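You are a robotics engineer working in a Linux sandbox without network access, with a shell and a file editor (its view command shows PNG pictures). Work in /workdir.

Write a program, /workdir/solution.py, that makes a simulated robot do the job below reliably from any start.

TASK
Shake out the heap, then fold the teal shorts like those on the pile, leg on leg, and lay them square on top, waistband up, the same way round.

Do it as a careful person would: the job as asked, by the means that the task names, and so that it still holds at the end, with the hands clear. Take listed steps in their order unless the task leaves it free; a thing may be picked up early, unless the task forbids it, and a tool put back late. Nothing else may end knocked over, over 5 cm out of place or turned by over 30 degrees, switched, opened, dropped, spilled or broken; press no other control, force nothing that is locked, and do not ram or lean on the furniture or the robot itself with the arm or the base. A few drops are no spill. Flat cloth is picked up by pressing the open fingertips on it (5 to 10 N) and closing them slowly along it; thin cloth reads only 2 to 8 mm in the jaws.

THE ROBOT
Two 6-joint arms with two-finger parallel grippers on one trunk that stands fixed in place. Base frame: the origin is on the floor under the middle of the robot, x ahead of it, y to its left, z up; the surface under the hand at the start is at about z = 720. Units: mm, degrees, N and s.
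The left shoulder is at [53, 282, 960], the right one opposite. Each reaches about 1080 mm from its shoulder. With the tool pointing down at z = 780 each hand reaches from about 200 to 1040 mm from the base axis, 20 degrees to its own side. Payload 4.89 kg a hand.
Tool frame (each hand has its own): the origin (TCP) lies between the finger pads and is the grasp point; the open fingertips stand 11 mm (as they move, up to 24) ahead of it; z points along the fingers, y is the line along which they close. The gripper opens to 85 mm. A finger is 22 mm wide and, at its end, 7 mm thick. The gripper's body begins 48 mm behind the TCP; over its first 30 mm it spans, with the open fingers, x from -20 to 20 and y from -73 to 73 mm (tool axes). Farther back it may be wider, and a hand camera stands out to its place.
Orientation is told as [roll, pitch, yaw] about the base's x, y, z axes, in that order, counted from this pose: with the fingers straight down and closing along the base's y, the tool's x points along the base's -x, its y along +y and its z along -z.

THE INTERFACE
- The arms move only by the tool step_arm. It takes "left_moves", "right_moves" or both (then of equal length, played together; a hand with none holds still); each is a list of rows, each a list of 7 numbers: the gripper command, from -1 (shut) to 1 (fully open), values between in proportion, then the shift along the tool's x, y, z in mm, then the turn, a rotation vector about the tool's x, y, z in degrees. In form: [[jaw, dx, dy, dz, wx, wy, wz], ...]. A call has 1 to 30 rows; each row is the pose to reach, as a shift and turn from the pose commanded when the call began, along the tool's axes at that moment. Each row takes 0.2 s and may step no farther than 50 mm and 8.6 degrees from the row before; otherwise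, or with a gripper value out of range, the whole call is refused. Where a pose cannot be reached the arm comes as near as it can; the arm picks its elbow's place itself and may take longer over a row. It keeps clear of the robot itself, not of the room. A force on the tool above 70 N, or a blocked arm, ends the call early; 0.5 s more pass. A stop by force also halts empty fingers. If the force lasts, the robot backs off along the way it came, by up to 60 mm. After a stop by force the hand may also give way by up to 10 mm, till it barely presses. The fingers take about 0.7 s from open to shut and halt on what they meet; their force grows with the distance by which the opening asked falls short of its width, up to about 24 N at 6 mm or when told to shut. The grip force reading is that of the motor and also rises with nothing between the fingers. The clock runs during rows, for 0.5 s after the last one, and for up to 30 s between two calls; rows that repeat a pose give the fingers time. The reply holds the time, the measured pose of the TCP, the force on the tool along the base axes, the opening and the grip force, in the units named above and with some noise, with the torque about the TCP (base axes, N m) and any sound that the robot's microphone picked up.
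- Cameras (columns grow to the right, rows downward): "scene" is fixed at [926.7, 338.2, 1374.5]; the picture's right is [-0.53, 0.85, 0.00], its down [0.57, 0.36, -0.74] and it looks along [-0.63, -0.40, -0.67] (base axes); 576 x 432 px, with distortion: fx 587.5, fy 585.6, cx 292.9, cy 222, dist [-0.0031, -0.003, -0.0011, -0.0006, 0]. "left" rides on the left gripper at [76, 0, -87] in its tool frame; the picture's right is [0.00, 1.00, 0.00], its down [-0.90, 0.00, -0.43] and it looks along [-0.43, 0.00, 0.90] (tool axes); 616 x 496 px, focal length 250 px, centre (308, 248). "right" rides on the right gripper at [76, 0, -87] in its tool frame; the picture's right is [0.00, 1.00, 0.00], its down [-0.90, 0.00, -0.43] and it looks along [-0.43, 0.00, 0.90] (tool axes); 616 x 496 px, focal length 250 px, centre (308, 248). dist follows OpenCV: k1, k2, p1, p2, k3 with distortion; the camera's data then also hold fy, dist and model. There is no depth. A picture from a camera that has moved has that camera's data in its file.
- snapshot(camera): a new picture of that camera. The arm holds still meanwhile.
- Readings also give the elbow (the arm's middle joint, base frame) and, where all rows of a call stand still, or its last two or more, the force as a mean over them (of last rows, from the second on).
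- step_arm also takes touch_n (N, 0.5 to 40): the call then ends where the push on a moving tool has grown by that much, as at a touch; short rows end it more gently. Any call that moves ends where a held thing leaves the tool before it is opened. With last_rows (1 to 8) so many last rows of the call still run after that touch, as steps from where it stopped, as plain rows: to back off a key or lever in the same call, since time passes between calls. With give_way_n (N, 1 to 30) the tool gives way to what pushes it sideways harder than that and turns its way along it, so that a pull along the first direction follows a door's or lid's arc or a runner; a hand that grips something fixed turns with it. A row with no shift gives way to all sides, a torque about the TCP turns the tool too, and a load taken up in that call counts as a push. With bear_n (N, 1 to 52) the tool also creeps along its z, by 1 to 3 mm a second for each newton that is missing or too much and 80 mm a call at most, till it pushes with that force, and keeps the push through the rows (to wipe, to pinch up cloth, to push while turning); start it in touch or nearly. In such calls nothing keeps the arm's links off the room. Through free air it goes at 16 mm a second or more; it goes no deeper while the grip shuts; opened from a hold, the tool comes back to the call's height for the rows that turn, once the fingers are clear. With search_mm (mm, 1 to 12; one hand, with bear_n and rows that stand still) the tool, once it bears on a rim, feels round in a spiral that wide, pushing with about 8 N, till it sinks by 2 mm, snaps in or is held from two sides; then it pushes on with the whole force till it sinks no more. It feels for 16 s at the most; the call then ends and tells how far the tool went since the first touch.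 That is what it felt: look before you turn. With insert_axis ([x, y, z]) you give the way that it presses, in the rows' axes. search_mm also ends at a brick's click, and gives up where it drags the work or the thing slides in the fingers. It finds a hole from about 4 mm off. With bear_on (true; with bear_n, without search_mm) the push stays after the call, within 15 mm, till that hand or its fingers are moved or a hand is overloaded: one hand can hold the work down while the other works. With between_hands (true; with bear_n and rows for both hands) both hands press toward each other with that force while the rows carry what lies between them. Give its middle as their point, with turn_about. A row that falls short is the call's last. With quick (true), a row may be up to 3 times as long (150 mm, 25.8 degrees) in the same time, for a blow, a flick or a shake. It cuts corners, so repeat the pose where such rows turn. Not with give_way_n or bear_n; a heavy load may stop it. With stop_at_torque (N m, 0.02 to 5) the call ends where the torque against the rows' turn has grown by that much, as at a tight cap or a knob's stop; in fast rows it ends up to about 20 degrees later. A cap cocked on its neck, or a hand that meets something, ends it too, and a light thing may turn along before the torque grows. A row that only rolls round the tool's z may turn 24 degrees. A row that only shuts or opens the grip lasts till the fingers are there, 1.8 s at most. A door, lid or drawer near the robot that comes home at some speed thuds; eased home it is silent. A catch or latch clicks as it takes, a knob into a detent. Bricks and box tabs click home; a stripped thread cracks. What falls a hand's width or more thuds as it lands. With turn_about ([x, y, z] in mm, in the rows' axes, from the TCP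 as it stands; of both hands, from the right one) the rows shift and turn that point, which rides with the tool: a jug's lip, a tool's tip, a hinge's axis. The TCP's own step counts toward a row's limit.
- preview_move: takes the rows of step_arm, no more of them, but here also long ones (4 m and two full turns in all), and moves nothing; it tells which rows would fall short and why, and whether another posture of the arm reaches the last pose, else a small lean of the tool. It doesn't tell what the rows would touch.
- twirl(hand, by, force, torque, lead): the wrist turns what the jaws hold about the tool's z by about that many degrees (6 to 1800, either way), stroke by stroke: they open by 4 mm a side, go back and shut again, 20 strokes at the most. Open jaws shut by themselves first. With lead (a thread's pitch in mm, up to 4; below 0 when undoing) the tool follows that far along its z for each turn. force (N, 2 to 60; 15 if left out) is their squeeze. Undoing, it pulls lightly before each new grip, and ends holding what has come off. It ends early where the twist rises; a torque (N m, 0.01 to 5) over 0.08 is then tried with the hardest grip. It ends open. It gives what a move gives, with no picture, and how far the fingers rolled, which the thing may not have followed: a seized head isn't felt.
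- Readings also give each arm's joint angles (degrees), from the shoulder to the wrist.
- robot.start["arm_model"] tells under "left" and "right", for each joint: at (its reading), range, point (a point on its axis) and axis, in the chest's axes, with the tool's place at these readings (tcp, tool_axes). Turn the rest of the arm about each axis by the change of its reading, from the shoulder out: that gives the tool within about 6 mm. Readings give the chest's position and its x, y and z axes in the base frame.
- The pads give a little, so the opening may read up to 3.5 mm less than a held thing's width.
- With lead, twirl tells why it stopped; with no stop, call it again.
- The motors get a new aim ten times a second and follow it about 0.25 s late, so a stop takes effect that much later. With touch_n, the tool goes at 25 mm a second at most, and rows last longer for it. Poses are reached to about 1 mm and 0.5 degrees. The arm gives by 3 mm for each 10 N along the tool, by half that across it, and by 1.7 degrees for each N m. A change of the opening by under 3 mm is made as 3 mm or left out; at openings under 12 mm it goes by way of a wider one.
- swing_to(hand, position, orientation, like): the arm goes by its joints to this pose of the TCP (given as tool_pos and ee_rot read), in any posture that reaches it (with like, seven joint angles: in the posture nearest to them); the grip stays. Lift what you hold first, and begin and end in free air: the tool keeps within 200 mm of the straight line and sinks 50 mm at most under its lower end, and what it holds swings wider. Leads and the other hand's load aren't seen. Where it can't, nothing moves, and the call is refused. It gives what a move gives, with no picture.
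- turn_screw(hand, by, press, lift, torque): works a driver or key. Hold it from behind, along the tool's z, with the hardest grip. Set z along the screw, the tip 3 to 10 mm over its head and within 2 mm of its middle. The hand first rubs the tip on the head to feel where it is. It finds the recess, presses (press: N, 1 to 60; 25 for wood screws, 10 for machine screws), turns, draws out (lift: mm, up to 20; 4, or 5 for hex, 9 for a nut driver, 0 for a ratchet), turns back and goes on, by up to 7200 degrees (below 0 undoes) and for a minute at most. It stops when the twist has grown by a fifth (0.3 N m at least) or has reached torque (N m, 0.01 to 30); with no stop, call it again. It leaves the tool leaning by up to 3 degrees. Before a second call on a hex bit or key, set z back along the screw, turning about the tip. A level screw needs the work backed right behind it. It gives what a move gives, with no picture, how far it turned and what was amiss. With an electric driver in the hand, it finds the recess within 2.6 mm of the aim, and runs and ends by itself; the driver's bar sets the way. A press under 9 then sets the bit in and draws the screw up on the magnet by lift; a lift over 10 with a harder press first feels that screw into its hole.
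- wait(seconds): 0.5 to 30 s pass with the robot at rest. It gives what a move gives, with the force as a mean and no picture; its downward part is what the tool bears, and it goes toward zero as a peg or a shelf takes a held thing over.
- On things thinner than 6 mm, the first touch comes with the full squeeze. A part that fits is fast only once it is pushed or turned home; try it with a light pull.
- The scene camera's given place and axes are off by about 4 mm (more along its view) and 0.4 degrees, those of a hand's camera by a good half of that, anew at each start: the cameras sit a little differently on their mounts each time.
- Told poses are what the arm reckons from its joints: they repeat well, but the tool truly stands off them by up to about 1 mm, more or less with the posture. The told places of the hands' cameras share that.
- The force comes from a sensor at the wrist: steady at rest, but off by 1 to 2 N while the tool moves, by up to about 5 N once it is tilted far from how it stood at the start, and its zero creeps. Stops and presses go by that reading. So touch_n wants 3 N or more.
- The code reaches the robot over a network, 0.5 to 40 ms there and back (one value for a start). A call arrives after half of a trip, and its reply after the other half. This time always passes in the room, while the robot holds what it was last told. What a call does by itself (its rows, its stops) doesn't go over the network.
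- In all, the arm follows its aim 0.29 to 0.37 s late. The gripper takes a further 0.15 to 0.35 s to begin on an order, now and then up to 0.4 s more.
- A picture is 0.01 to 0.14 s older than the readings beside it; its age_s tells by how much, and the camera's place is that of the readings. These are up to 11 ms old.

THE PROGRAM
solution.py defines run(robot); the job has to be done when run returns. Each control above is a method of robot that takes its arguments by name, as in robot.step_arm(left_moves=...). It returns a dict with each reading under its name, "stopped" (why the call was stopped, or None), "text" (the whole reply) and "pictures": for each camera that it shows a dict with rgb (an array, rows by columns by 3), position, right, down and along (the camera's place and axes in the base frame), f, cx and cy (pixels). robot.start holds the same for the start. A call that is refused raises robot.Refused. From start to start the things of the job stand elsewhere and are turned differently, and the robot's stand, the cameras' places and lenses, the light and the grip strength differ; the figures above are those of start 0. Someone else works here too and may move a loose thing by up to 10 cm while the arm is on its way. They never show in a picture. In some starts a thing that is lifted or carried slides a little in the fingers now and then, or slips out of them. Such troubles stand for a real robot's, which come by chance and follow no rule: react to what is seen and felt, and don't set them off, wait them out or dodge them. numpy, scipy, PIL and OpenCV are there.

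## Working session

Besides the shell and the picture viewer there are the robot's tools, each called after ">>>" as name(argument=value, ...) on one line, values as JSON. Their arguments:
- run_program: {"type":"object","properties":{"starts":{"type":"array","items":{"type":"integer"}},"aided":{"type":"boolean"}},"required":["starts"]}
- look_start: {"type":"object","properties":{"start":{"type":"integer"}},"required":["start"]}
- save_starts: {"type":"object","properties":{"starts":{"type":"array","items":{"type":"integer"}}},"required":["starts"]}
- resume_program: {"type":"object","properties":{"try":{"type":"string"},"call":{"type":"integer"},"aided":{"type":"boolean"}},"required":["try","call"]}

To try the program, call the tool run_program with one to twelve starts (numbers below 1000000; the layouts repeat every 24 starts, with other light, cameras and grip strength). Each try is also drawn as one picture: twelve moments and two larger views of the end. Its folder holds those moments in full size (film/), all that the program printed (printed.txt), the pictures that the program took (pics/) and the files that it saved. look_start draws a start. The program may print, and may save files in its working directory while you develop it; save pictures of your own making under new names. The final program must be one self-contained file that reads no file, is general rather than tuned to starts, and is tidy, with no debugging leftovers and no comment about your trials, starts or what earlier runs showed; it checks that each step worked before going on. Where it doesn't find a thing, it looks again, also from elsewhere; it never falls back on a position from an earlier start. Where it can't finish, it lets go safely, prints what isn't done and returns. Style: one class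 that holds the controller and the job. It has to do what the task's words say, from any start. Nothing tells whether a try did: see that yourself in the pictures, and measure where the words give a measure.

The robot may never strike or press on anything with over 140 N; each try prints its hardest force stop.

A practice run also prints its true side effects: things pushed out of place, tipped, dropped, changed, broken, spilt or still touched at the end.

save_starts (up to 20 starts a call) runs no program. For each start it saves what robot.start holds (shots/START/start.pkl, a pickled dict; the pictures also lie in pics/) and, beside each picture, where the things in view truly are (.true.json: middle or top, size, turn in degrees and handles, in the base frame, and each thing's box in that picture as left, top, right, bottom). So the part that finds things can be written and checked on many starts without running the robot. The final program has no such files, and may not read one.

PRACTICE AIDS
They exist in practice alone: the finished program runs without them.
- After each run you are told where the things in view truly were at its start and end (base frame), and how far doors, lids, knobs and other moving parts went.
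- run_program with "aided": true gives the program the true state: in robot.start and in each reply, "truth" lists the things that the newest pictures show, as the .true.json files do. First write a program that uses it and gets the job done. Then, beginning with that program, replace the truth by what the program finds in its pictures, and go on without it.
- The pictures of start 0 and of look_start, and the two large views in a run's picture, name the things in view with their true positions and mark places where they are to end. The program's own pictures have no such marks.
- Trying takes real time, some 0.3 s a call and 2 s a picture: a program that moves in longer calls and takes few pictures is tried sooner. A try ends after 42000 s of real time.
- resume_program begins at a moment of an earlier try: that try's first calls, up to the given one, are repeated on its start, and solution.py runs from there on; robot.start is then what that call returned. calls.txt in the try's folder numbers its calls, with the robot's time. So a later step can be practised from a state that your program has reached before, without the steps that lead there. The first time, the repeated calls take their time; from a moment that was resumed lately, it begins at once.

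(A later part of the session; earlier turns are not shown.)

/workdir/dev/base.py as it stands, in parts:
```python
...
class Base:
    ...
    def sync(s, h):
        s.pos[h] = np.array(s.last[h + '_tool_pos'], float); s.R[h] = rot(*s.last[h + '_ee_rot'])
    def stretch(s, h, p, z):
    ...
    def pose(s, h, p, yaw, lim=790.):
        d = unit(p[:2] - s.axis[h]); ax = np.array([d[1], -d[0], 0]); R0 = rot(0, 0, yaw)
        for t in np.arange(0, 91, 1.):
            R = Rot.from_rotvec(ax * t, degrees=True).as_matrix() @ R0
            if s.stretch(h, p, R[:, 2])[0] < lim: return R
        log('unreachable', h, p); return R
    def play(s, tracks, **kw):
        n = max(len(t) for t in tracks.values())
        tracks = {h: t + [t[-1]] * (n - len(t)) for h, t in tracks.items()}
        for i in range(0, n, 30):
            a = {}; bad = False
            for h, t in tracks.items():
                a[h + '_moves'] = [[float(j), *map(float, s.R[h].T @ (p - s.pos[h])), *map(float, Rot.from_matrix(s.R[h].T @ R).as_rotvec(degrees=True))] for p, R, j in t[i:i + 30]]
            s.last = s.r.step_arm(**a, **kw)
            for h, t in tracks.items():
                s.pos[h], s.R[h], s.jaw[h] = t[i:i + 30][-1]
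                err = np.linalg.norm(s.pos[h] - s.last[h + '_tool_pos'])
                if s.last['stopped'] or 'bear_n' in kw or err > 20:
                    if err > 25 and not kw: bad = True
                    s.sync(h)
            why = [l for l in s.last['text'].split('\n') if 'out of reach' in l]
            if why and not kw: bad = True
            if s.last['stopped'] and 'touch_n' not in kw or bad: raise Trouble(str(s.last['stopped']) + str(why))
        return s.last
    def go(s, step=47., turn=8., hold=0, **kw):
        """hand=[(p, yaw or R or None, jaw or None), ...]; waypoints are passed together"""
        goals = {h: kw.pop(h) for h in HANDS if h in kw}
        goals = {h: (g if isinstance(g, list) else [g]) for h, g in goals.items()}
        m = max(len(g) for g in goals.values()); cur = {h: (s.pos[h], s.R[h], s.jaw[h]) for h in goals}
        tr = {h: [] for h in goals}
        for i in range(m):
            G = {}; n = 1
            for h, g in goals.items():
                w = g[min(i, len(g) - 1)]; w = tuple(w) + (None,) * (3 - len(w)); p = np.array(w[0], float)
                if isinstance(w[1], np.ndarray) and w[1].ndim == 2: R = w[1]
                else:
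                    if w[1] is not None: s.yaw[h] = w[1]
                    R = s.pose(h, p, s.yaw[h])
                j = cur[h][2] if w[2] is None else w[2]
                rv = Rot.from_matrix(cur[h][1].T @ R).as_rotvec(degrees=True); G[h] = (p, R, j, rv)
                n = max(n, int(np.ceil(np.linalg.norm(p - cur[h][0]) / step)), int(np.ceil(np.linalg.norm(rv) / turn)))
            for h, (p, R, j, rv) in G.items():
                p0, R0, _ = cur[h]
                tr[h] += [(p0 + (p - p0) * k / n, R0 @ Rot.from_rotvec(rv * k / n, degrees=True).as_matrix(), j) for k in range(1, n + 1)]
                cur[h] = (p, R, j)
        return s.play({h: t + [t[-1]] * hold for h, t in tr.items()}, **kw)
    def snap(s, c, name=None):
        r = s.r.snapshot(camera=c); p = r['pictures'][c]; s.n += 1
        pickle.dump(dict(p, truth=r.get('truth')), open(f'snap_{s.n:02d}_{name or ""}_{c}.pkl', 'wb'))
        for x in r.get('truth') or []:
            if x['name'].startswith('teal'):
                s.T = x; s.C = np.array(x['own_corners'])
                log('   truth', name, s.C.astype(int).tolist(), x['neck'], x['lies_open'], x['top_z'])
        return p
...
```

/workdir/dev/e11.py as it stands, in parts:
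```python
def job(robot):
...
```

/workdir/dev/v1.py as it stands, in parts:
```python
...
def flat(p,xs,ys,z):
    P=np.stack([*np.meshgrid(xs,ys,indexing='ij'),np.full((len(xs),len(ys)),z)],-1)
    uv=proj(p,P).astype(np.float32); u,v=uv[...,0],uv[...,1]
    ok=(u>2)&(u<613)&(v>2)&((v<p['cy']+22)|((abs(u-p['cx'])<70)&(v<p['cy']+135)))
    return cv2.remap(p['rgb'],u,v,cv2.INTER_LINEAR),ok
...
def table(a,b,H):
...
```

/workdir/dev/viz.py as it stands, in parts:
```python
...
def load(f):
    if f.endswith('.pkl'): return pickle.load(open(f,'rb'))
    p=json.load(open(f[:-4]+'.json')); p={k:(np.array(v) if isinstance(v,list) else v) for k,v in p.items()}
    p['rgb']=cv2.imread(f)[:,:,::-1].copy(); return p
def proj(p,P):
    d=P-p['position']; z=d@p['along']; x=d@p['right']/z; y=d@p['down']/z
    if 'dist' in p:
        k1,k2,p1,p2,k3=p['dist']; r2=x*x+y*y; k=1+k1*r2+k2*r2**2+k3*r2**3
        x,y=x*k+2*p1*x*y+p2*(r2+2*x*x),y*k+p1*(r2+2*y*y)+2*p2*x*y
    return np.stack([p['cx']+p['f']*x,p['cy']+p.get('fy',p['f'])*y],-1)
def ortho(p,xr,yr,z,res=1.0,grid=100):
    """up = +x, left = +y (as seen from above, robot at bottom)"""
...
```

View /workdir/pics/m.png

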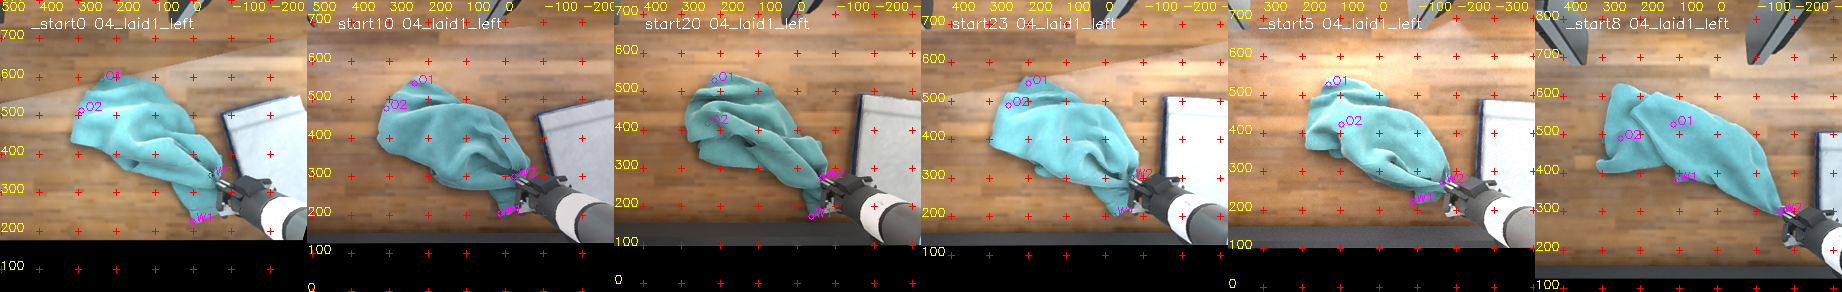

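```bash
cd /workdir && cat > dev/main.py <<'E'
"""Shake out the teal shorts, fold them like the pairs on the pile and lay them on top.

The heap is lifted and shaken, and the hands take its lowest corner in turn until they hold both
legs. Laid down like that, the shorts show their waistband; by it they are shaken again and laid
flat. They are folded leg on leg, picked up along the cross fold and drawn onto the pile.
Lengths are in mm and angles in degrees, in the robot's base frame.
"""
import cv2
import numpy as np
from scipy.spatial.transform import Rotation

HANDS = ("left", "right")
SIDE = {"left": 1, "right": -1}
OTHER = {"left": "right", "right": "left"}
UP = np.array([0.0, 0.0, 1.0])

# The robot and its table.
TABLE_Z = 720.0
SHOULDER_Z = 960.0
ARM_AXIS = {"left": np.array([60.0, 420.0]), "right": np.array([60.0, -420.0])}
CAMERA_IN_TOOL = np.array([76.0, 0.0, -87.0])
FINGERTIP = 24.0
OPEN = 85.0

# Half of the flat shorts, as (down from the waist, out from the centre seam).
HALF = np.array([(0, 0), (0, 185), (40, 186), (70, 203), (165, 243), (265, 274), (465, 303),
                 (465, 46), (285, 0)], float)
WAIST, LENGTH, HEM = 185.0, 465.0, 303.0
# A folded pair, as (from the cross fold to the waistband, out from the centre fold).
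FOLDED = np.array([(0, 0), (266, -3), (265, 185), (225, 187), (195, 205), (196, 281), (183, 298),
                   (57, 289), (0, 271)], float)
PILE_Z = TABLE_Z + 31.0


def direction(angle):
    return np.array([np.cos(np.radians(angle)), np.sin(np.radians(angle))])


def heading(vector):
    return np.degrees(np.arctan2(vector[1], vector[0]))


def at(xy, z):
    return np.array([xy[0], xy[1], z], float)


def tool(yaw, lean=0.0, toward=None):
    """Tool axes with the fingers down, then swung by `lean` to the heading `toward` (or `yaw`)."""
    axis = at(direction((yaw if toward is None else toward) - 90), 0)
    turn = Rotation.from_rotvec(axis * lean, degrees=True) * Rotation.from_euler("z", yaw, degrees=True)
    return turn.as_matrix() @ np.diag([-1.0, 1.0, -1.0])


def span(hand, position, axes):
    """How far out from the shoulder, and how far above it, the forearm ends in this pose."""
    wrist = position - 242 * axes[:, 2]
    offset = wrist[:2] - ARM_AXIS[hand]
    radius = max(np.linalg.norm(offset), 134.0)
    pan = heading(offset) + SIDE[hand] * np.degrees(np.arcsin(133.3 / radius))
    link = np.cross(axes[:, 2], at(direction(pan + 90), 0))
    link *= 100 / np.linalg.norm(link)
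    return np.sqrt(radius ** 2 - 133.3 ** 2) - link[:2] @ direction(pan), wrist[2] - link[2] - SHOULDER_Z


def within_reach(hand, position, axes):
    out, up = span(hand, position, axes)
    return out > 180 and np.hypot(out, up) < 788


def leaning(hand, position, yaw):
    """Tool axes with this yaw, as upright as the arm's reach allows."""
    offset = position[:2] - ARM_AXIS[hand]
    toward = heading(offset) + (180 if np.linalg.norm(offset) < 350 else 0)
    for lean in range(0, 91, 2):
        axes = tool(yaw, lean, toward)
        if within_reach(hand, position, axes):
            break
    return axes


def project(picture, points):
    """Pixel columns and rows of points, and whether they are in view and clear of the fingers."""
    offset = points - picture["position"]
    depth = np.maximum(offset @ picture["along"], 1.0)
    across = picture["f"] * (offset @ picture["right"]) / depth
    down = picture["f"] * (offset @ picture["down"]) / depth
    column, row = across + picture["cx"], down + picture["cy"]
    clear = (down < 22) | ((abs(across) < 70) & (down < 135))
    seen = clear & (row > 1) & (column > 1) & (column < picture["rgb"].shape[1] - 2)
    return column.astype(np.float32), row.astype(np.float32), seen


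def log_colour(picture):
    return np.log(cv2.GaussianBlur(picture["rgb"].astype(np.float32), (0, 0), 0.7) + 6)


def tealness(picture):
    """Above zero where a pixel has the colour of the shorts, in light or shade."""
    red, green, blue = np.moveaxis(log_colour(picture), -1, 0)
    bluer = blue - green
    return (green - red - np.maximum(bluer, 0) - np.maximum(bluer - 0.12, 0)
            - np.maximum(-bluer - 0.08, 0) - 0.17)


def largest(mask):
    count, labels, stats, _ = cv2.connectedComponentsWithStats(mask.astype(np.uint8))
    return labels == 1 + np.argmax(stats[1:, cv2.CC_STAT_AREA]) if count > 1 else mask


def grid(centre, reach, cell):
    """Points of a square grid, with x down the rows and y along the columns."""
    steps = np.arange(-reach, reach + cell, cell, dtype=float)
    return np.stack(np.meshgrid(centre[0] + steps, centre[1] + steps, indexing="ij"), -1)


def sample(picture, image, points, z):
    """What `image` shows at grid points on the level z, and where that can be seen."""
    column, row, seen = project(picture, np.dstack([points, np.full(points.shape[:2], z)]))
    return cv2.remap(image, column, row, cv2.INTER_LINEAR), seen


def place(shape, origin, angle):
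    """Base-frame points of a shape given as (along the heading `angle`, to the right of it)."""
    return origin + np.asarray(shape, float) @ np.array([direction(angle), direction(angle - 90)])


def local(points, origin, angle):
    """The inverse of place()."""
    return (points - origin) @ np.array([direction(angle), direction(angle - 90)]).T


def fill(polygon, points):
    """The grid points that lie within a polygon."""
    cell = points[1, 0, 0] - points[0, 0, 0]
    corners = np.round((polygon - points[0, 0])[:, ::-1] / cell * 16).astype(np.int32)
    return cv2.fillPoly(np.zeros(points.shape[:2], np.uint8), [corners], 1, shift=4) > 0


def extreme(points, angle):
    """The corner of a set of points that stands out farthest to this heading."""
    reach = points @ direction(angle)
    return points[reach > reach.max() - 3].mean(0) + 1.5 * direction(angle)


class ShortsFolder:
    """The controller of both arms, and the job. A step that goes wrong raises RuntimeError."""

    def __init__(self, robot):
        self.robot = robot
        self.reading = robot.start
        self.position, self.axes, self.gap = {}, {}, {}
        for hand in HANDS:
            self.adopt_measured_pose(hand)
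            self.gap[hand] = OPEN if self.reading[hand + "_width"] > 20 else 0.0
        self.near = self.far = self.left_edge = None
        self.pile = None
        self.bench = None

    # ------------------------------------------------------------------ moving

    def adopt_measured_pose(self, hand):
        self.position[hand] = np.array(self.reading[hand + "_tool_pos"], float)
        turn = Rotation.from_euler("xyz", self.reading[hand + "_ee_rot"], degrees=True)
        self.axes[hand] = turn.as_matrix() @ tool(0)

    def rows(self, tracks):
        """The step_arm arguments for tracks of (position, axes, gap)."""
        moves = {}
        for hand, track in tracks.items():
            back = self.axes[hand].T
            moves[hand + "_moves"] = [
                [gap / OPEN * 2 - 1, *(back @ (position - self.position[hand])).tolist(),
                 *Rotation.from_matrix(back @ axes).as_rotvec(degrees=True).tolist()]
                for position, axes, gap in track]
        return moves

    def play(self, tracks, **options):
        """Run tracks of equal length, one row for each pose, and check that they were followed."""
        for first in range(0, len(next(iter(tracks.values()))), 30):
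            part = {hand: track[first:first + 30] for hand, track in tracks.items()}
            self.reading = self.robot.step_arm(**self.rows(part), **options)
            stopped = self.reading["stopped"]
            feeling = "bear_n" in options or "touch_n" in options
            short = "out of reach" in self.reading["text"]
            for hand, track in part.items():
                self.position[hand], self.axes[hand], self.gap[hand] = track[-1]
                missed = np.linalg.norm(self.position[hand] - self.reading[hand + "_tool_pos"]) > 25
                short = short or (missed and not options)
            if stopped or feeling or short:
                for hand in HANDS if stopped else part:
                    self.adopt_measured_pose(hand)
            if stopped and "touch_n" not in options:
                raise RuntimeError(stopped)
            if short:
                raise RuntimeError("an arm fell short of its goal")

    def waypoints(self, goals):
        """Complete goals, given as (position[, yaw or axes[, gap]]) or lists of those."""
        goals = {hand: goal if isinstance(goal, list) else [goal] for hand, goal in goals.items()}
        count = max(map(len, goals.values()))
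        paths = {}
        for hand, goal in goals.items():
            axes, gap, paths[hand] = self.axes[hand], self.gap[hand], []
            for position, *rest in goal + goal[-1:] * (count - len(goal)):
                position = np.array(position, float)
                if rest:
                    axes = rest[0] if np.ndim(rest[0]) else leaning(hand, position, rest[0])
                gap = rest[1] if len(rest) > 1 else gap
                paths[hand].append((position, axes, gap))
        return paths

    def move(self, goals, step=47.0, **options):
        """Take the hands through their waypoints together, along straight lines."""
        paths = self.waypoints(goals)
        last = {hand: (self.position[hand], self.axes[hand]) for hand in paths}
        tracks = {hand: [] for hand in paths}
        for stage in zip(*paths.values()):
            legs, count = {}, 1
            for hand, (position, axes, gap) in zip(paths, stage):
                shift = position - last[hand][0]
                turn = Rotation.from_matrix(last[hand][1].T @ axes).as_rotvec()
                legs[hand] = (*last[hand], shift, turn, gap)
                last[hand] = position, axes
                count = max(count, np.linalg.norm(shift) / step, np.degrees(np.linalg.norm(turn)) / 8)
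            for part in np.linspace(0, 1, int(np.ceil(count)) + 1)[1:]:
                for hand, (position, axes, shift, turn, gap) in legs.items():
                    turned = axes @ Rotation.from_rotvec(turn * part).as_matrix()
                    tracks[hand].append((position + shift * part, turned, gap))
        self.play(tracks, **options)

    def can(self, goals):
        """Whether the arms would get through these waypoints, clear of the robot itself."""
        return "fall short" not in self.robot.preview_move(**self.rows(self.waypoints(goals)))["text"]

    def first_possible(self, choices):
        for goals in choices:
            if self.can(goals):
                return goals
        raise RuntimeError("the arms can't reach the place")

    def set_gap(self, hands, gap):
        self.move({hand: (self.position[hand], self.axes[hand], gap) for hand in hands})

    def holds(self, hand):
        return self.gap[hand] == 0 and self.reading[hand + "_width"] > 0.35

    def pinch(self, spots, gap, z=TABLE_Z):
        """Press the fingertips on flat cloth, at (xy, axes) for each hand, and shut them."""
        def above(height):
            return {hand: (at(xy, z + height) - 17 * axes[:, 2], axes, gap) for hand, (xy, axes) in spots.items()}

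        self.move({hand: [above(75)[hand], above(28)[hand], above(9)[hand]] for hand in spots})
        self.play({hand: [(self.position[hand], self.axes[hand], width) for width in (gap, gap, 0.0)]
                   for hand in spots}, bear_n=7.5)
        if not all(self.holds(hand) for hand in spots):
            raise RuntimeError("the fingers shut without cloth between them")

    def shake(self, hands, times=3):
        if min(self.reading[hand + "_tool_pos"][2] for hand in hands) < TABLE_Z + 400:
            raise RuntimeError("the hands are too low to shake")
        self.play({hand: [(self.position[hand] - drop * UP, self.axes[hand], 0.0) for drop in (145, 0) * times]
                   for hand in hands}, quick=True)

    def release(self, hands, gap=50.0):
        """Open the fingers and draw them up out of the cloth."""
        self.set_gap(hands, gap)
        self.move({hand: (self.position[hand] + 110 * UP, self.lifted_axes(hand, 110)) for hand in hands})

    def lifted_axes(self, hand, rise):
        """The present tool axes, or ones that lean more where those can't be kept that much higher."""
        position, axes = self.position[hand] + rise * UP, self.axes[hand]
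        return axes if within_reach(hand, position, axes) else leaning(hand, position, heading(axes[:, 1]) - 90)

    def rest(self, hand):
        """A pose beside the work area and out of the other camera's way."""
        y = self.bench[1] + 420 if hand == "left" else self.bench[1] - 520
        return np.array([480.0, y, TABLE_Z + 400]), 0.0, OPEN

    # ------------------------------------------------------------------ seeing

    def picture(self, hand):
        return self.robot.snapshot(camera=hand)["pictures"][hand]

    @staticmethod
    def viewpoint(hand, target, distance, yaw=0.0):
        """A pose that has `target` in the middle of the camera's clear field, as nearly from above as may be."""
        toward = heading(target - ARM_AXIS[hand])
        for lean in range(0, 50, 3):
            axes = tool(yaw, lean, toward)
            sight = axes @ np.array([-0.08, 0.0, 1.0])
            position = at(target, TABLE_Z) - distance * sight - axes @ CAMERA_IN_TOOL
            if np.hypot(*span(hand, position, axes)) < 770:
                break
        return position, axes, OPEN

    def cloth(self, picture, z=TABLE_Z + 6):
        """The table's points that the shorts cover in this picture."""
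        points = grid(self.bench - (200, 0), 700, 2)
        score, seen = sample(picture, tealness(picture), points, z)
        on_table = ((points[..., 0] > self.near - 30) & (points[..., 0] < self.far + 30)
                    & (points[..., 1] < self.left_edge + 30))
        return points[largest((score > 0) & seen & on_table)]

    def look_at_bench(self):
        view = self.viewpoint("left", self.bench - (LENGTH / 2, 0), 640)
        self.move({"left": view, "right": self.rest("right")})
        return self.cloth(self.picture("left"))

    def find_heap(self):
        """Roughly where the heap lies: from the first pictures, else by looking around."""
        points = grid((620, 0), 560, 8)

        def spot(pictures):
            for name, picture in pictures.items():
                column, row, seen = project(picture, np.dstack([points, np.full(points.shape[:2], TABLE_Z + 45)]))
                teal = cv2.remap(tealness(picture), column, row, cv2.INTER_LINEAR, borderValue=-1) > 0
                patch = largest(teal & (points[..., 0] > 250) & (seen | (name == "scene")))
                if patch.sum() * 64 > 12000:
                    return points[patch].mean(0)

        heap = spot(self.robot.start["pictures"])
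        for x in (520, 760):
            if heap is None:
                self.move({hand: self.viewpoint(hand, np.array([x, SIDE[hand] * 300]), 600) for hand in HANDS})
                heap = spot({hand: self.picture(hand) for hand in HANDS})
        if heap is None:
            raise RuntimeError("the teal shorts were not found")
        return heap

    def measure_table(self, first, second, inside):
        """The table's edges: only its top looks the same from two places."""
        points = grid((700, inside[1] + 300), 700, 4)
        slopes, usable = [], points[..., 1] > inside[1] + 100
        for picture in (first, second):
            shade, seen = sample(picture, log_colour(picture).mean(-1), points, TABLE_Z)
            slope = np.stack(np.gradient(cv2.GaussianBlur(shade, (0, 0), 0.9)), -1)
            slopes.append(slope / (np.linalg.norm(slope, axis=-1, keepdims=True) + 0.003))
            usable &= seen
        same = (slopes[0] * slopes[1] - 0.23 * (slopes[0] ** 2 + slopes[1] ** 2)).sum(-1) * usable - 0.001
        xs, ys = points[:, 0, 0], points[0, :, 1]
        middle = np.searchsorted(xs, inside[0])
        along = np.cumsum(same[:, ys < inside[1] + 380].sum(1))
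        near, far = np.argmin(along[:middle]), middle + np.argmax(along[middle:])
        left = np.argmax(np.cumsum(same[near:far].sum(0)))
        self.near, self.far, self.left_edge = xs[near] + 5, xs[far] - 5, ys[left] - 12
        return self.far - self.near > LENGTH + 100 and self.left_edge > inside[1] + 150

    def fit_pile(self, pictures, centre, reach, angles, cell):
        """The best (match, corner, heading) of a folded pair's outline on the grey in the pictures."""
        points = grid(centre, reach, cell)
        votes, views = np.zeros((2, *points.shape[:2]), np.float32)
        for picture in pictures:
            colour, seen = sample(picture, log_colour(picture), points, PILE_Z)
            teal = sample(picture, tealness(picture), points, PILE_Z)[0] > -0.03
            seen &= cv2.dilate(teal.astype(np.uint8), np.ones((5, 5), np.uint8)) == 0
            warmth, light = colour[..., 0] - colour[..., 2], colour[..., 1]
            if seen.any():
                wood = np.percentile(warmth[seen], 80)
                grey = np.minimum((wood - 0.42 - warmth) / 0.15, (light - np.median(light[seen]) + 0.35) / 0.2)
                votes += np.clip(grey, -1, 1) * seen
                views += seen
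        votes /= np.maximum(views, 1)
        window, best = grid((0, 0), 240, cell), (-1.0, None, None)
        for angle in angles:
            corner = -place([(130, 145)], 0, angle)[0]
            inner = fill(place(FOLDED, corner, angle), window).astype(np.uint8)
            rim = cv2.distanceTransform(1 - inner, cv2.DIST_L2, 3) * cell < 25
            body = cv2.distanceTransform(inner, cv2.DIST_L2, 3) * cell > 25
            weights = np.where(inner, np.where(body, 0.3, 1.0), -1.0 * rim).astype(np.float32)
            match = cv2.matchTemplate(votes, weights / abs(weights).sum(), cv2.TM_CCORR)
            row, column = np.unravel_index(np.argmax(match), match.shape)
            if match[row, column] > best[0]:
                best = float(match[row, column]), points[row, column] + 240 + corner, float(angle)
        return best

    def find_pile(self, pictures, centre, reach, angles):
        """Update the pile's pose (the corner where its folds meet, the heading of its waistband) if it shows."""
        _, corner, angle = self.fit_pile(pictures, centre, reach, angles, 8)
        centre = place([(130, 145)], corner, angle)[0]
        match, corner, angle = self.fit_pile(pictures, centre, 260, angle + np.arange(-6, 6.1, 1), 2)
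        if match > 0.6:
            self.pile = corner, (angle + 180) % 360 - 180
        return match > 0.6

    def pile_centre(self):
        return place([(130, 145)], *self.pile)[0]

    def survey(self):
        """Find the heap, the table and the pile, and choose where to lay the shorts flat."""
        heap = self.find_heap()
        for shift in (0, -110, 110):
            pictures = []
            for x, y in ((540 + shift, 0), (680 + shift, 110)):
                self.move({"left": self.viewpoint("left", np.array([x, heap[1] + 350 + y]), 620, -90),
                           "right": self.viewpoint("right", np.array([x - 120, heap[1] - 420 + y + shift]), 600)})
                pictures.append({hand: self.picture(hand) for hand in HANDS})
            if (self.measure_table(pictures[0]["left"], pictures[1]["left"], heap)
                    and self.find_pile([pair["right"] for pair in pictures], heap - (130, 330), 560, range(0, 360, 10))):
                self.choose_bench()
                return heap
        raise RuntimeError("the table or the pile was not found")

    def choose_bench(self):
        """Set where the middle of the waist is to lie: beside the pile, with the legs toward the robot."""
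        beside_pile = place(FOLDED, *self.pile)[:, 1].max() + HEM + 35
        y = max(min(beside_pile + 15, 200), beside_pile, min(60, self.left_edge - HEM - 50))
        self.bench = np.array([min(max(self.near + LENGTH + 70, 815), self.far - 45), y])

    # ------------------------------------------------------------------ shaking out

    def hanging_point(self):
        return np.array([max(620.0, self.near + 280), np.clip(0.6 * (self.left_edge - 600), -220, 150), TABLE_Z + 830])

    @staticmethod
    def from_side(hand, target, distance, angle, gap=OPEN):
        """A pose that points at `target` from the hand's own side, `angle` off the x axis."""
        yaw = -SIDE[hand] * angle
        return target - distance * at(direction(yaw), 0), tool(yaw, 68), gap

    def pick_up(self, spot):
        """Take hold of the top of the heap, with as few layers as may be, and return the hand."""
        hand = "right" if np.linalg.norm(spot - ARM_AXIS["right"]) < 860 else "left"
        for _ in range(3):
            self.move({hand: self.viewpoint(hand, spot, 460), OTHER[hand]: self.rest(OTHER[hand])})
            cloth = self.cloth(self.picture(hand), TABLE_Z + 40)
            if len(cloth) < 2000:
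                cloth = self.look_at_bench()
            if len(cloth) < 2000:
                raise RuntimeError("the shorts are out of sight")
            moved = np.linalg.norm(cloth.mean(0) - spot)
            spot = cloth[np.argmin(np.linalg.norm(cloth - cloth.mean(0), axis=1))]
            if moved < 80:
                break
        for height in (92, 60):
            self.move({hand: [(at(spot, TABLE_Z + 150), 0.0, OPEN), (at(spot, TABLE_Z + height), 0.0)]})
            self.set_gap([hand], 0.0)
            if self.holds(hand):
                return hand
        self.set_gap([hand], 60.0)
        self.move({hand: (at(spot, TABLE_Z + 10), 0.0)}, touch_n=4)
        self.play({hand: [(self.position[hand], self.axes[hand], gap) for gap in (60.0, 60.0, 0.0)]}, bear_n=6)
        if not self.holds(hand):
            raise RuntimeError("the heap could not be picked up")
        return hand

    @staticmethod
    def lowest_corner(pictures, top):
        """Where to grip the lowest tip of what hangs from `top`, from its outlines in several pictures."""
        across = np.arange(-200, 201, 6.0)
        points = np.stack(np.meshgrid(across, across, -np.arange(150, 780, 5.0)), -1).reshape(-1, 3) + top
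        for index, picture in enumerate(pictures):
            column, row, seen = project(picture, points)
            teal = np.zeros(len(points), bool)
            teal[seen] = tealness(picture)[row[seen].round().astype(int), column[seen].round().astype(int)] > 0
            points = points[teal | (~seen & (index > 1))]
        if len(points) < 30:
            raise RuntimeError("nothing hangs from the hand")
        height = np.sort(points[:, 2])[3]
        tips = points[abs(points[:, 2] - height) < 3]
        tip = tips[np.argmin(np.linalg.norm(tips - tips.mean(0), axis=1))]
        around = points[(abs(points[:, 2] - height - 20) < 8) & (np.linalg.norm((points - tip)[:, :2], axis=1) < 45)]
        return at((around.mean(0) + tip) / 2 if len(around) else tip, height + 20)

    def catch_lowest_corner(self, hand):
        """Grip the lowest tip of the shorts, which hang from the other hand."""
        top = self.position[OTHER[hand]]
        middle = top - 400 * UP
        for _ in range(3):
            pictures = []
            for angle in (105, 72):
                self.move({hand: self.from_side(hand, middle, 340, angle)})
                pictures.append(self.picture(hand))
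            grip = self.lowest_corner(pictures, top)
            angle = next((angle for angle in (75, 90, 105) if self.can(
                {hand: [self.from_side(hand, grip + 30 * UP, 170, angle), self.from_side(hand, grip, 0, angle)]})), 90)
            self.move({hand: self.from_side(hand, grip + 30 * UP, 170, angle)})
            grip = self.lowest_corner(pictures + [self.picture(hand)], top)
            self.move({hand: [self.from_side(hand, grip, 90, angle), self.from_side(hand, grip, -6, angle)]})
            self.set_gap([hand], 0.0)
            if self.holds(hand):
                return
            self.move({hand: self.from_side(hand, grip, 130, angle)})
        raise RuntimeError("the hanging corner could not be caught")

    def shake_out(self, spot):
        """Shake the heap out from corner to corner, and lay it down by the ends of both legs."""
        holder = self.pick_up(spot)
        top = self.hanging_point()
        waiting = {hand: self.from_side(hand, top - 400 * UP, 340, 105) for hand in HANDS}
        self.move({holder: [(self.position[holder] + 250 * UP, 0.0), (top, -SIDE[holder] * 45.0)],
                   OTHER[holder]: [(self.position[OTHER[holder]],), waiting[OTHER[holder]]]})
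        for _ in range(6):
            catcher = OTHER[holder]
            self.shake([holder], 4)
            self.catch_lowest_corner(catcher)
            length = np.linalg.norm(self.position[catcher] - self.position[holder])
            if length > 585:
                return self.lay_by_hems(length)
            beside = top - 60 * UP + np.array([0, SIDE[holder] * 0.86, -0.51]) * max(0.9 * length, 260)
            self.move({catcher: (top - 60 * UP, -SIDE[catcher] * 60.0), holder: (beside, -SIDE[holder] * 60.0)})
            self.set_gap([holder], OPEN)
            self.move({catcher: (top, -SIDE[catcher] * 45.0), holder: waiting[holder]})
            holder = catcher
        raise RuntimeError("the shorts did not come untangled")

    def lay_by_hems(self, length):
        def held(x, height):
            return {hand: (at((x, self.bench[1] + SIDE[hand] * (length / 2 - 12)), TABLE_Z + height), -SIDE[hand] * 90.0)
                    for hand in HANDS}

        end = self.bench[0] - 440
        self.move(held(end + 280, 580))
        self.shake(HANDS)
        path = [held(end + 520, 480), held(end + 70, 80), held(end, 45)]
        self.move({hand: [stage[hand] for stage in path] for hand in HANDS})
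        self.release(HANDS)

    # ------------------------------------------------------------------ laying flat

    @staticmethod
    def find_waist(cloth):
        """The middle of the waist and the heading from the legs to it, if it lies open on the far side."""
        if len(cloth) < 5000:
            return None
        angle = 0.0
        for _ in range(3):
            left, right = extreme(cloth, angle + 40), extreme(cloth, angle - 40)
            angle = heading(left - right) - 90
        middle = (left + right) / 2
        up, across = local(cloth, middle, angle).T
        band = (up > -45) & (up < -10) & (abs(across) < WAIST - 15)
        beyond = (up > 15) | ((up > -35) & (abs(across) > WAIST + 22))
        fits = abs(np.linalg.norm(left - right) - 2 * WAIST) < 35 and abs(angle) < 50
        if fits and band.sum() * 4 > 0.9 * 35 * 2 * (WAIST - 15) and beyond.sum() * 4 < 400:
            return middle, angle, {"left": left, "right": right}

    def upright_grip(self, hand, xy, yaw):
        """Axes for a pinch at `xy`, leaning only so that both fingertips stay level."""
        for lean in sorted(range(-36, 37, 3), key=abs):
            axes = tool(yaw, lean)
            if all(within_reach(hand, at(xy, TABLE_Z + height) - 17 * axes[:, 2], axes) for height in (5, 75)):
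                return axes

    def grip_at(self, hand, xy, yaws):
        """The (xy, axes) of a pinch with the first of these yaws that the hand can reach."""
        for yaw in yaws:
            axes = self.upright_grip(hand, xy, yaw)
            if axes is not None:
                return xy, axes
        raise RuntimeError("a corner of the shorts is out of reach")

    def lay_by_waist(self, angle, corners):
        """Lift the shorts by both ends of the waistband, shake them and lay them away from the robot."""
        self.pinch({hand: self.grip_at(hand, place([(-20, SIDE[hand] * 8)], corners[hand], angle)[0], [angle])
                    for hand in HANDS}, 55.0)

        def held(back, height):
            return {hand: (at(self.bench + (-back, SIDE[hand] * (WAIST - 22)), TABLE_Z + height), 0.0) for hand in HANDS}

        self.move({hand: [held(120, 200)[hand], held(300, 620)[hand]] for hand in HANDS})
        self.shake(HANDS)
        self.move(held(520, 500), step=35)
        path = [held(480, 440), held(70, 80), held(20, 42)]
        self.move({hand: [stage[hand] for stage in path] for hand in HANDS}, step=40)
        self.release(HANDS)

    # ------------------------------------------------------------------ the job

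    def work(self):
        heap = self.survey()
        self.shake_out(heap)
        waist = self.find_waist(self.look_at_bench())
        if waist is None:
            raise RuntimeError("no waist")
        self.lay_by_waist(*waist[1:])
        self.find_waist(self.look_at_bench())


def run(robot):
    ShortsFolder(robot).work()
E
cat > dev/hook.py <<'E'

# ---- development hook
import pickle, time, traceback
LOG = open('log.txt', 'w', buffering=1)
def _fmt(x):
    if isinstance(x, np.ndarray): return f'<{x.shape}>' if x.size > 8 else str(np.round(x).astype(int).tolist())
    if isinstance(x, dict): return '<pic>' if 'rgb' in x else '{' + ', '.join(f'{k}:{_fmt(v)}' for k, v in x.items()) + '}'
    if isinstance(x, (list, tuple)): return '(' + ', '.join(map(_fmt, x)) + ')'
    if isinstance(x, (float, np.floating)): return f'{x:.2f}' if abs(x) < 10 else f'{x:.0f}'
    return str(x)[:60]
def log(*a): print(*[x if isinstance(x, str) else _fmt(x) for x in a], file=LOG)
class Spy:
    def __init__(s, r): s._r = r; s.n = 0; s.t = r.start['t']; s.stack = ['']; s.calls = 0
    def __getattr__(s, k): return getattr(s._r, k)
    def step_arm(s, **k):
        r = s._r.step_arm(**k); s.t = r['t']; s.calls += 1
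        why = [l[:230] for l in r['text'].split('\n') if 'out of reach' in l]
        if why or r['stopped']: log('  !!', s.stack[-1], str(r['stopped']), *why)
        if 'bear_n' in k: log('  bear', *[f"{h[0]} {_fmt(np.array(r[h+'_tool_pos']))} F{_fmt(np.array(r[h+'_ft_force']))} w{r[h+'_width']}" for h in HANDS if h + '_moves' in k])
        return r
    def preview_move(s, **k):
        r = s._r.preview_move(**k)
        if 'fall short' in r['text']: log('  preview', s.stack[-1], r['text'][:200].replace('\n', '|'))
        return r
    def snapshot(s, camera):
        r = s._r.snapshot(camera=camera); s.n += 1; s.t = r['t']
        tag = [x for x in s.stack if x != 'picture'][-1]
        pickle.dump(dict(r['pictures'][camera], truth=r.get('truth')), open(f'snap_{s.n:02d}_{tag}_{camera}.pkl', 'wb'))
        T = [x for x in r.get('truth') or [] if x['name'].startswith('teal')]
        log(f'  snap {s.n} t={s.t:.1f}', *(['truth', str(np.array(T[0]['own_corners']).astype(int).tolist()), str(T[0]['lies_open']), str(T[0]['top_z'])] if T else []))
        return r
QUIET = {'adopt_measured_pose', 'rows', 'play', 'waypoints', 'move', 'can', 'first_possible', 'set_gap', 'lifted_axes', 'rest', 'picture', 'viewpoint', 'cloth', 'pile_centre', 'hanging_point', 'from_side', 'upright_grip', 'grip_at', 'release', 'fit_pile', 'holds', 'work'}
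def _wrap(job, spy, name):
    f = getattr(job, name)
    def g(*a, **k):
        spy.stack.append(name); t0 = spy.t
        try:
            r = f(*a, **k); log(f'{t0:.1f}-{spy.t:.1f}', name, '' if name in ('find_pile', 'measure_table') else a, '->', r, *(['w', [job.reading[h + '_width'] for h in HANDS]] if name in ('shake', 'catch_lowest_corner', 'pick_up') else []))
            if name in ('survey', 'find_pile'): log('  STATE', repr(dict(near=job.near and float(job.near), far=job.far and float(job.far), left_edge=job.left_edge and float(job.left_edge), pile=job.pile and (job.pile[0].round(1).tolist(), job.pile[1]), bench=None if job.bench is None else job.bench.round(1).tolist())))
            return r
        except Exception as e: log(f'{t0:.1f}-{spy.t:.1f}', name, 'RAISED', str(e)[:200]); raise
        finally: spy.stack.pop()
    setattr(job, name, g)
def dev_job(job): job.work()
def run(robot):
    spy = Spy(robot); job = ShortsFolder(spy)
    for name in vars(ShortsFolder):
        if not name.startswith('_') and name not in QUIET: _wrap(job, spy, name)
    try: dev_job(job)
    except Exception as e: log(traceback.format_exc()); print('EXC', str(e)[:100])
E
cat > dev/t1.py <<'E'
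import sys,glob,time; sys.path.insert(0,'dev')
from viz import load
import pickle,numpy as np, main as M
class R: pass
for d in sorted(glob.glob('shots/*'),key=lambda s:int(s[6:]))+sorted(glob.glob('runs/014*')):
    r=R(); r.start=pickle.load(open(d+'/start.pkl','rb')); J=M.ShortsFolder(r)
    import json
    T=r.start.get('truth') or json.load(open(d+'/pics/000_scene.true.json'))['things']
    H=[t['centre'] for t in T if 'teal' in t['name']]
    try: h=J.find_heap(); s=f'{d} heap err {(h-H[0][:2]).round() if H else h}'
    except Exception as e: s=f'{d} {e!r}'[:60]
    if glob.glob(d+'/snap_04*'):
        P=[load(f) for f in sorted(glob.glob(d+'/snap*'))]; t0=time.time()
        ok=J.measure_table(P[0],P[2],h); t1=time.time(); m=J.fit_pile([P[1],P[3]],h-(130,330),560,range(0,360,10),8)[0]
        f=J.find_pile([P[1],P[3]],h-(130,330),560,range(0,360,10)); G=[t for t in T if 'grey' in t['name']]
        m2=J.fit_pile([P[1],P[3]],J.pile_centre(),260,[J.pile[1]],2)[0] if f else 0
        s+=f' table {ok} {J.near:.0f} {J.far:.0f} {J.left_edge:.0f} pile {f} {m:.2f} {m2:.2f}'
        if f and G: s+=f' c {M.local(np.array(G[0]["centre"][:2]),*J.pile).round()} da {J.pile[1]-G[0]["yaw"]-90}'
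        s+=f' t {t1-t0:.2f} {time.time()-t1:.2f}'
    print(s)
E
python3 dev/t1.py | awk '{printf "%s%s",$0,(length($0)<45?" | ":"\n")}'
```

```text
shots/0 heap err [-11.  -6.] | shots/1 heap err [-4. 19.] | shots/2 heap err [  4. -23.] | shots/3 heap err [6. 7.] | shots/4 heap err [-7.  2.] | shots/5 heap err [  0. -15.] | shots/6 heap err [ -3. -12.] | shots/7 heap err [-2.  2.] | shots/8 heap err [  5. -11.] | shots/9 heap err [ 6. 19.] | shots/10 heap err [-0.  6.] | shots/11 heap err [ 2. -8.] | shots/12 heap err [-10.  -7.] | shots/13 heap err [ 5. -0.] | shots/14 heap err [-14.  10.] | shots/15 heap err [-9. 13.] | shots/16 heap err [-3. -7.] | shots/17 heap err [-9.  9.] | shots/18 heap err [-13.  -7.] | shots/19 heap err [-18.  -8.] | shots/20 heap err [2. 1.] | shots/21 heap err [-11.  21.] | shots/22 heap err [-6.  8.] | shots/23 heap err [-6. -6.] | runs/014_start24 heap err [16. 15.] | runs/014_start25 heap err [-14.  11.] table True 369 1159 581 pile True 0.90 0.92 c [142. 151.] da 0.0 t 0.03 0.12
runs/014_start26 heap err [-16.  -1.] table True 217 1019 582 pile True 0.87 0.92 c [130. 152.] da -1.0 t 0.03 0.12
runs/014_start27 heap err [-0. 15.] | runs/014_start28 heap err [ 5. -9.] table True 13 915 530 pile True 0.91 0.93 c [131. 156.] da -1.0 t 0.03 0.11
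runs/014_start29 heap err [-5. -9.] table True 5 903 530 pile True 0.80 0.88 c [139. 149.] da -1.0 t 0.03 0.12
runs/014_start30 heap err [-2.  5.] table True 277 1055 578 pile True 0.83 0.88 c [132. 154.] da 0.0 t 0.03 0.12
runs/014_start31 heap err [4. 8.] table True 141 967 466 pile True 0.90 0.91 c [134. 151.] da -1.0 t 0.03 0.12
runs/014_start32 heap err [-26. -25.] table True 9 915 526 pile True 0.88 0.92 c [137. 151.] da 0.0 t 0.03 0.13
runs/014_start33 heap err [9. 5.] table True 141 971 468 pile True 0.88 0.90 c [135. 149.] da 0.0 t 0.03 0.13
runs/014_start34 heap err [-9. 18.] | runs/014_start35 heap err [ 5. -9.] table True 141 971 514 pile True 0.85 0.92 c [127. 152.] da -1.0 t 0.03 0.13
```

```bash
cd /workdir && cat > dev/t2.py <<'E'
import sys,glob,time; sys.path.insert(0,'dev')
from viz import *
import main as M
class R: pass
ims=[]
for s in (25,26,29,35):
    d=f'runs/014_start{s}'; r=R(); r.start=pickle.load(open(d+'/start.pkl','rb')); J=M.ShortsFolder(r); h=J.find_heap()
    P=[load(f) for f in sorted(glob.glob(d+'/snap*'))]; J.find_pile([P[1],P[3]],h-(130,330),560,range(0,360,10)); c=J.pile_centre()
    xr=(c[0]-200,c[0]+200); yr=(c[1]-220,c[1]+220); im=ortho(P[1],xr,yr,751,1,0)[:400,:440].copy()
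    px=lambda Q: np.round(np.stack([yr[1]-Q[:,1],xr[1]-Q[:,0]],1)).astype(np.int32)
    cv2.polylines(im,[px(M.place(M.FOLDED,*J.pile))],True,(0,0,255),1)
    for t in r.start['truth']:
        if 'folded' in t['name']: cv2.polylines(im,[px(M.place([(-158,-139),(158,-139),(158,139),(-158,139)],np.array(t['centre'][:2]),t['yaw']))],True,(0,255,0) if 'grey' in t['name'] else (255,0,0),1)
    ims.append(im)
cv2.imwrite('pics/m.png',np.hstack(ims))
E
python3 dev/t2.py
```

```text
(no output)
```

View /workdir/pics/m.png

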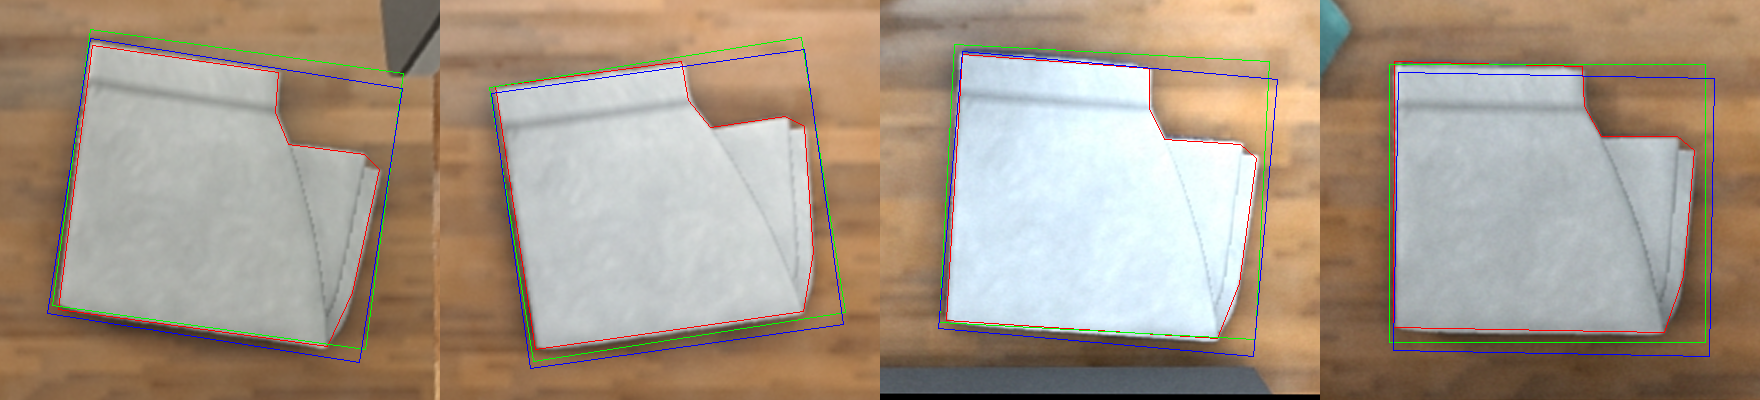

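```bash
cd /workdir && python3 - <<'P'
s=open('dev/main.py').read()
s=s.replace('''    def picture(self, hand):
        return self.robot.snapshot(camera=hand)["pictures"][hand]
''','''    def look(self, goals, *cameras):
        """Move, come to rest and take a picture with each of these hands."""
        self.move({hand: path + path[-1:] for hand, path in self.waypoints(goals).items()})
        return [self.robot.snapshot(camera=hand)["pictures"][hand] for hand in cameras]
''')
s=s.replace('''        self.move({"left": view, "right": self.rest("right")})
        return self.cloth(self.picture("left"))
''','''        return self.cloth(*self.look({"left": view, "right": self.rest("right")}, "left"))
''')
s=s.replace('''                self.move({hand: self.viewpoint(hand, np.array([x, SIDE[hand] * 300]), 600) for hand in HANDS})
                heap = spot({hand: self.picture(hand) for hand in HANDS})
''','''                views = {hand: self.viewpoint(hand, np.array([x, SIDE[hand] * 300]), 600) for hand in HANDS}
                heap = spot(dict(zip(HANDS, self.look(views, *HANDS))))
''')
s=s.replace('''            pictures = []
            for x, y in ((540 + shift, 0), (680 + shift, 110)):
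                self.move({"left": self.viewpoint("left", np.array([x, heap[1] + 350 + y]), 620, -90),
                           "right": self.viewpoint("right", np.array([x - 120, heap[1] - 420 + y + shift]), 600)})
                pictures.append({hand: self.picture(hand) for hand in HANDS})
            if (self.measure_table(pictures[0]["left"], pictures[1]["left"], heap)
                    and self.find_pile([pair["right"] for pair in pictures], heap - (130, 330), 560, range(0, 360, 10))):
''','''            lefts, rights = zip(*(self.look(
                {"left": self.viewpoint("left", np.array([x + shift, heap[1] + 350 + y]), 620, -90),
                 "right": self.viewpoint("right", np.array([x + shift - 120, heap[1] - 420 + y]), 600)}, *HANDS)
                for x, y in ((540, 0), (680, 110))))
            if self.measure_table(*lefts, heap) and self.find_pile(rights, heap - (130, 330), 560, range(0, 360, 10)):
''')
s=s.replace('''            self.move({hand: self.viewpoint(hand, spot, 460), OTHER[hand]: self.rest(OTHER[hand])})
            cloth = self.cloth(self.picture(hand), TABLE_Z + 40)
''','''            goals = {hand: self.viewpoint(hand, spot, 460), OTHER[hand]: self.rest(OTHER[hand])}
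            cloth = self.cloth(*self.look(goals, hand), TABLE_Z + 40)
''')
s=s.replace('''            pictures = []
            for angle in (105, 72):
                self.move({hand: self.from_side(hand, middle, 340, angle)})
                pictures.append(self.picture(hand))
''','''            pictures = [self.look({hand: self.from_side(hand, middle, 340, angle)}, hand)[0] for angle in (105, 72)]
''')
s=s.replace('''            self.move({hand: self.from_side(hand, grip + 30 * UP, 170, angle)})
            grip = self.lowest_corner(pictures + [self.picture(hand)], top)
''','''            pictures += self.look({hand: self.from_side(hand, grip + 30 * UP, 170, angle)}, hand)
            grip = self.lowest_corner(pictures, top)
''')
s=s.replace('xs[near] + 5, xs[far] - 5','max(xs[near] + 5, SHELF_X), xs[far] - 5').replace('SHOULDER_Z = 960.0\n','SHELF_X = 160.0\nSHOULDER_Z = 960.0\n')
s=s.replace('''        hand = "right" if np.linalg.norm(spot - ARM_AXIS["right"]) < 860 else "left"
''','''        hand = "right" if np.linalg.norm(spot - ARM_AXIS["right"]) < 780 else "left"
''')
open('dev/main.py','w').write(s)
h=open('dev/hook.py').read().replace("'picture'","'look'")
open('dev/hook.py','w').write(h)
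P
cat dev/main.py dev/hook.py > solution.py
```

```text
(no output)
```

>>> run_program(starts=[36,42,43,46], aided=true)

```text
start 36: the program ran to its end; ended at 3 s after 2 calls; force stops 0; side effects: none; picture: runs/015_start36/film.png
truly, at the start (base frame, mm): teal shorts middle [595.0, -290.0, 752.0], its own corners (two of the hem, then the upper outer ends) [[603.0, -241.0, 721.0], [493.0, -254.0, 721.0], [480.0, -369.0, 725.0], [619.0, -387.0, 723.0]], the middle of its top edge [517.0, -318.0, 721.0], 18% lying open; folded grey shorts middle [463.0, -694.0, 744.0], turned -75.0 degrees; folded blue shorts middle [452.0, -691.0, 728.0], turned -76.0 degrees
truly, at the end (base frame, mm): teal shorts middle [595.0, -290.0, 752.0], its own corners (two of the hem, then the upper outer ends) [[603.0, -241.0, 721.0], [493.0, -254.0, 721.0], [480.0, -369.0, 725.0], [619.0, -387.0, 723.0]], the middle of its top edge [517.0, -318.0, 721.0], 18% lying open
EXC 't'

start 42: the program ran to its end; ended at 3 s after 2 calls; force stops 0; side effects: none; picture: runs/015_start42/film.png
truly, at the start (base frame, mm): teal shorts middle [680.0, 356.0, 752.0], its own corners (two of the hem, then the upper outer ends) [[692.0, 404.0, 721.0], [581.0, 400.0, 721.0], [559.0, 287.0, 725.0], [696.0, 257.0, 723.0]], the middle of its top edge [600.0, 334.0, 721.0], 18% lying open; folded grey shorts middle [554.0, -70.0, 744.0], turned -92.0 degrees; folded blue shorts middle [543.0, -74.0, 728.0], turned -93.0 degrees
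truly, at the end (base frame, mm): teal shorts middle [680.0, 356.0, 752.0], its own corners (two of the hem, then the upper outer ends) [[692.0, 404.0, 721.0], [581.0, 400.0, 721.0], [559.0, 287.0, 725.0], [696.0, 257.0, 723.0]], the middle of its top edge [600.0, 334.0, 721.0], 18% lying open
EXC 't'

start 43: the program ran to its end; ended at 3 s after 2 calls; force stops 0; side effects: none; picture: runs/015_start43/film.png
truly, at the start (base frame, mm): teal shorts middle [577.0, 116.0, 752.0], its own corners (two of the hem, then the upper outer ends) [[568.0, 164.0, 721.0], [469.0, 113.0, 721.0], [498.0, 1.0, 725.0], [634.0, 33.0, 723.0]], the middle of its top edge [514.0, 62.0, 721.0], 18% lying open; folded grey shorts middle [335.0, -306.0, 744.0], turned -83.0 degrees; folded blue shorts middle [326.0, -306.0, 728.0], turned -84.0 degrees
truly, at the end (base frame, mm): teal shorts middle [577.0, 116.0, 752.0], its own corners (two of the hem, then the upper outer ends) [[568.0, 164.0, 721.0], [469.0, 113.0, 721.0], [498.0, 1.0, 725.0], [634.0, 33.0, 723.0]], the middle of its top edge [514.0, 62.0, 721.0], 18% lying open
EXC 't'

start 46: the program ran to its end; ended at 3 s after 2 calls; force stops 0; side effects: none; picture: runs/015_start46/film.png
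truly, at the start (base frame, mm): teal shorts middle [784.0, 21.0, 752.0], its own corners (two of the hem, then the upper outer ends) [[802.0, 67.0, 721.0], [691.0, 77.0, 721.0], [655.0, -32.0, 725.0], [786.0, -79.0, 723.0]], the middle of its top edge [702.0, 10.0, 721.0], 18% lying open; folded grey shorts middle [660.0, -373.0, 744.0], turned -87.0 degrees; folded blue shorts middle [650.0, -377.0, 728.0], turned -88.0 degrees
truly, at the end (base frame, mm): teal shorts middle [784.0, 21.0, 752.0], its own corners (two of the hem, then the upper outer ends) [[802.0, 67.0, 721.0], [691.0, 77.0, 721.0], [655.0, -32.0, 725.0], [786.0, -79.0, 723.0]], the middle of its top edge [702.0, 10.0, 721.0], 18% lying open
EXC 't'
```

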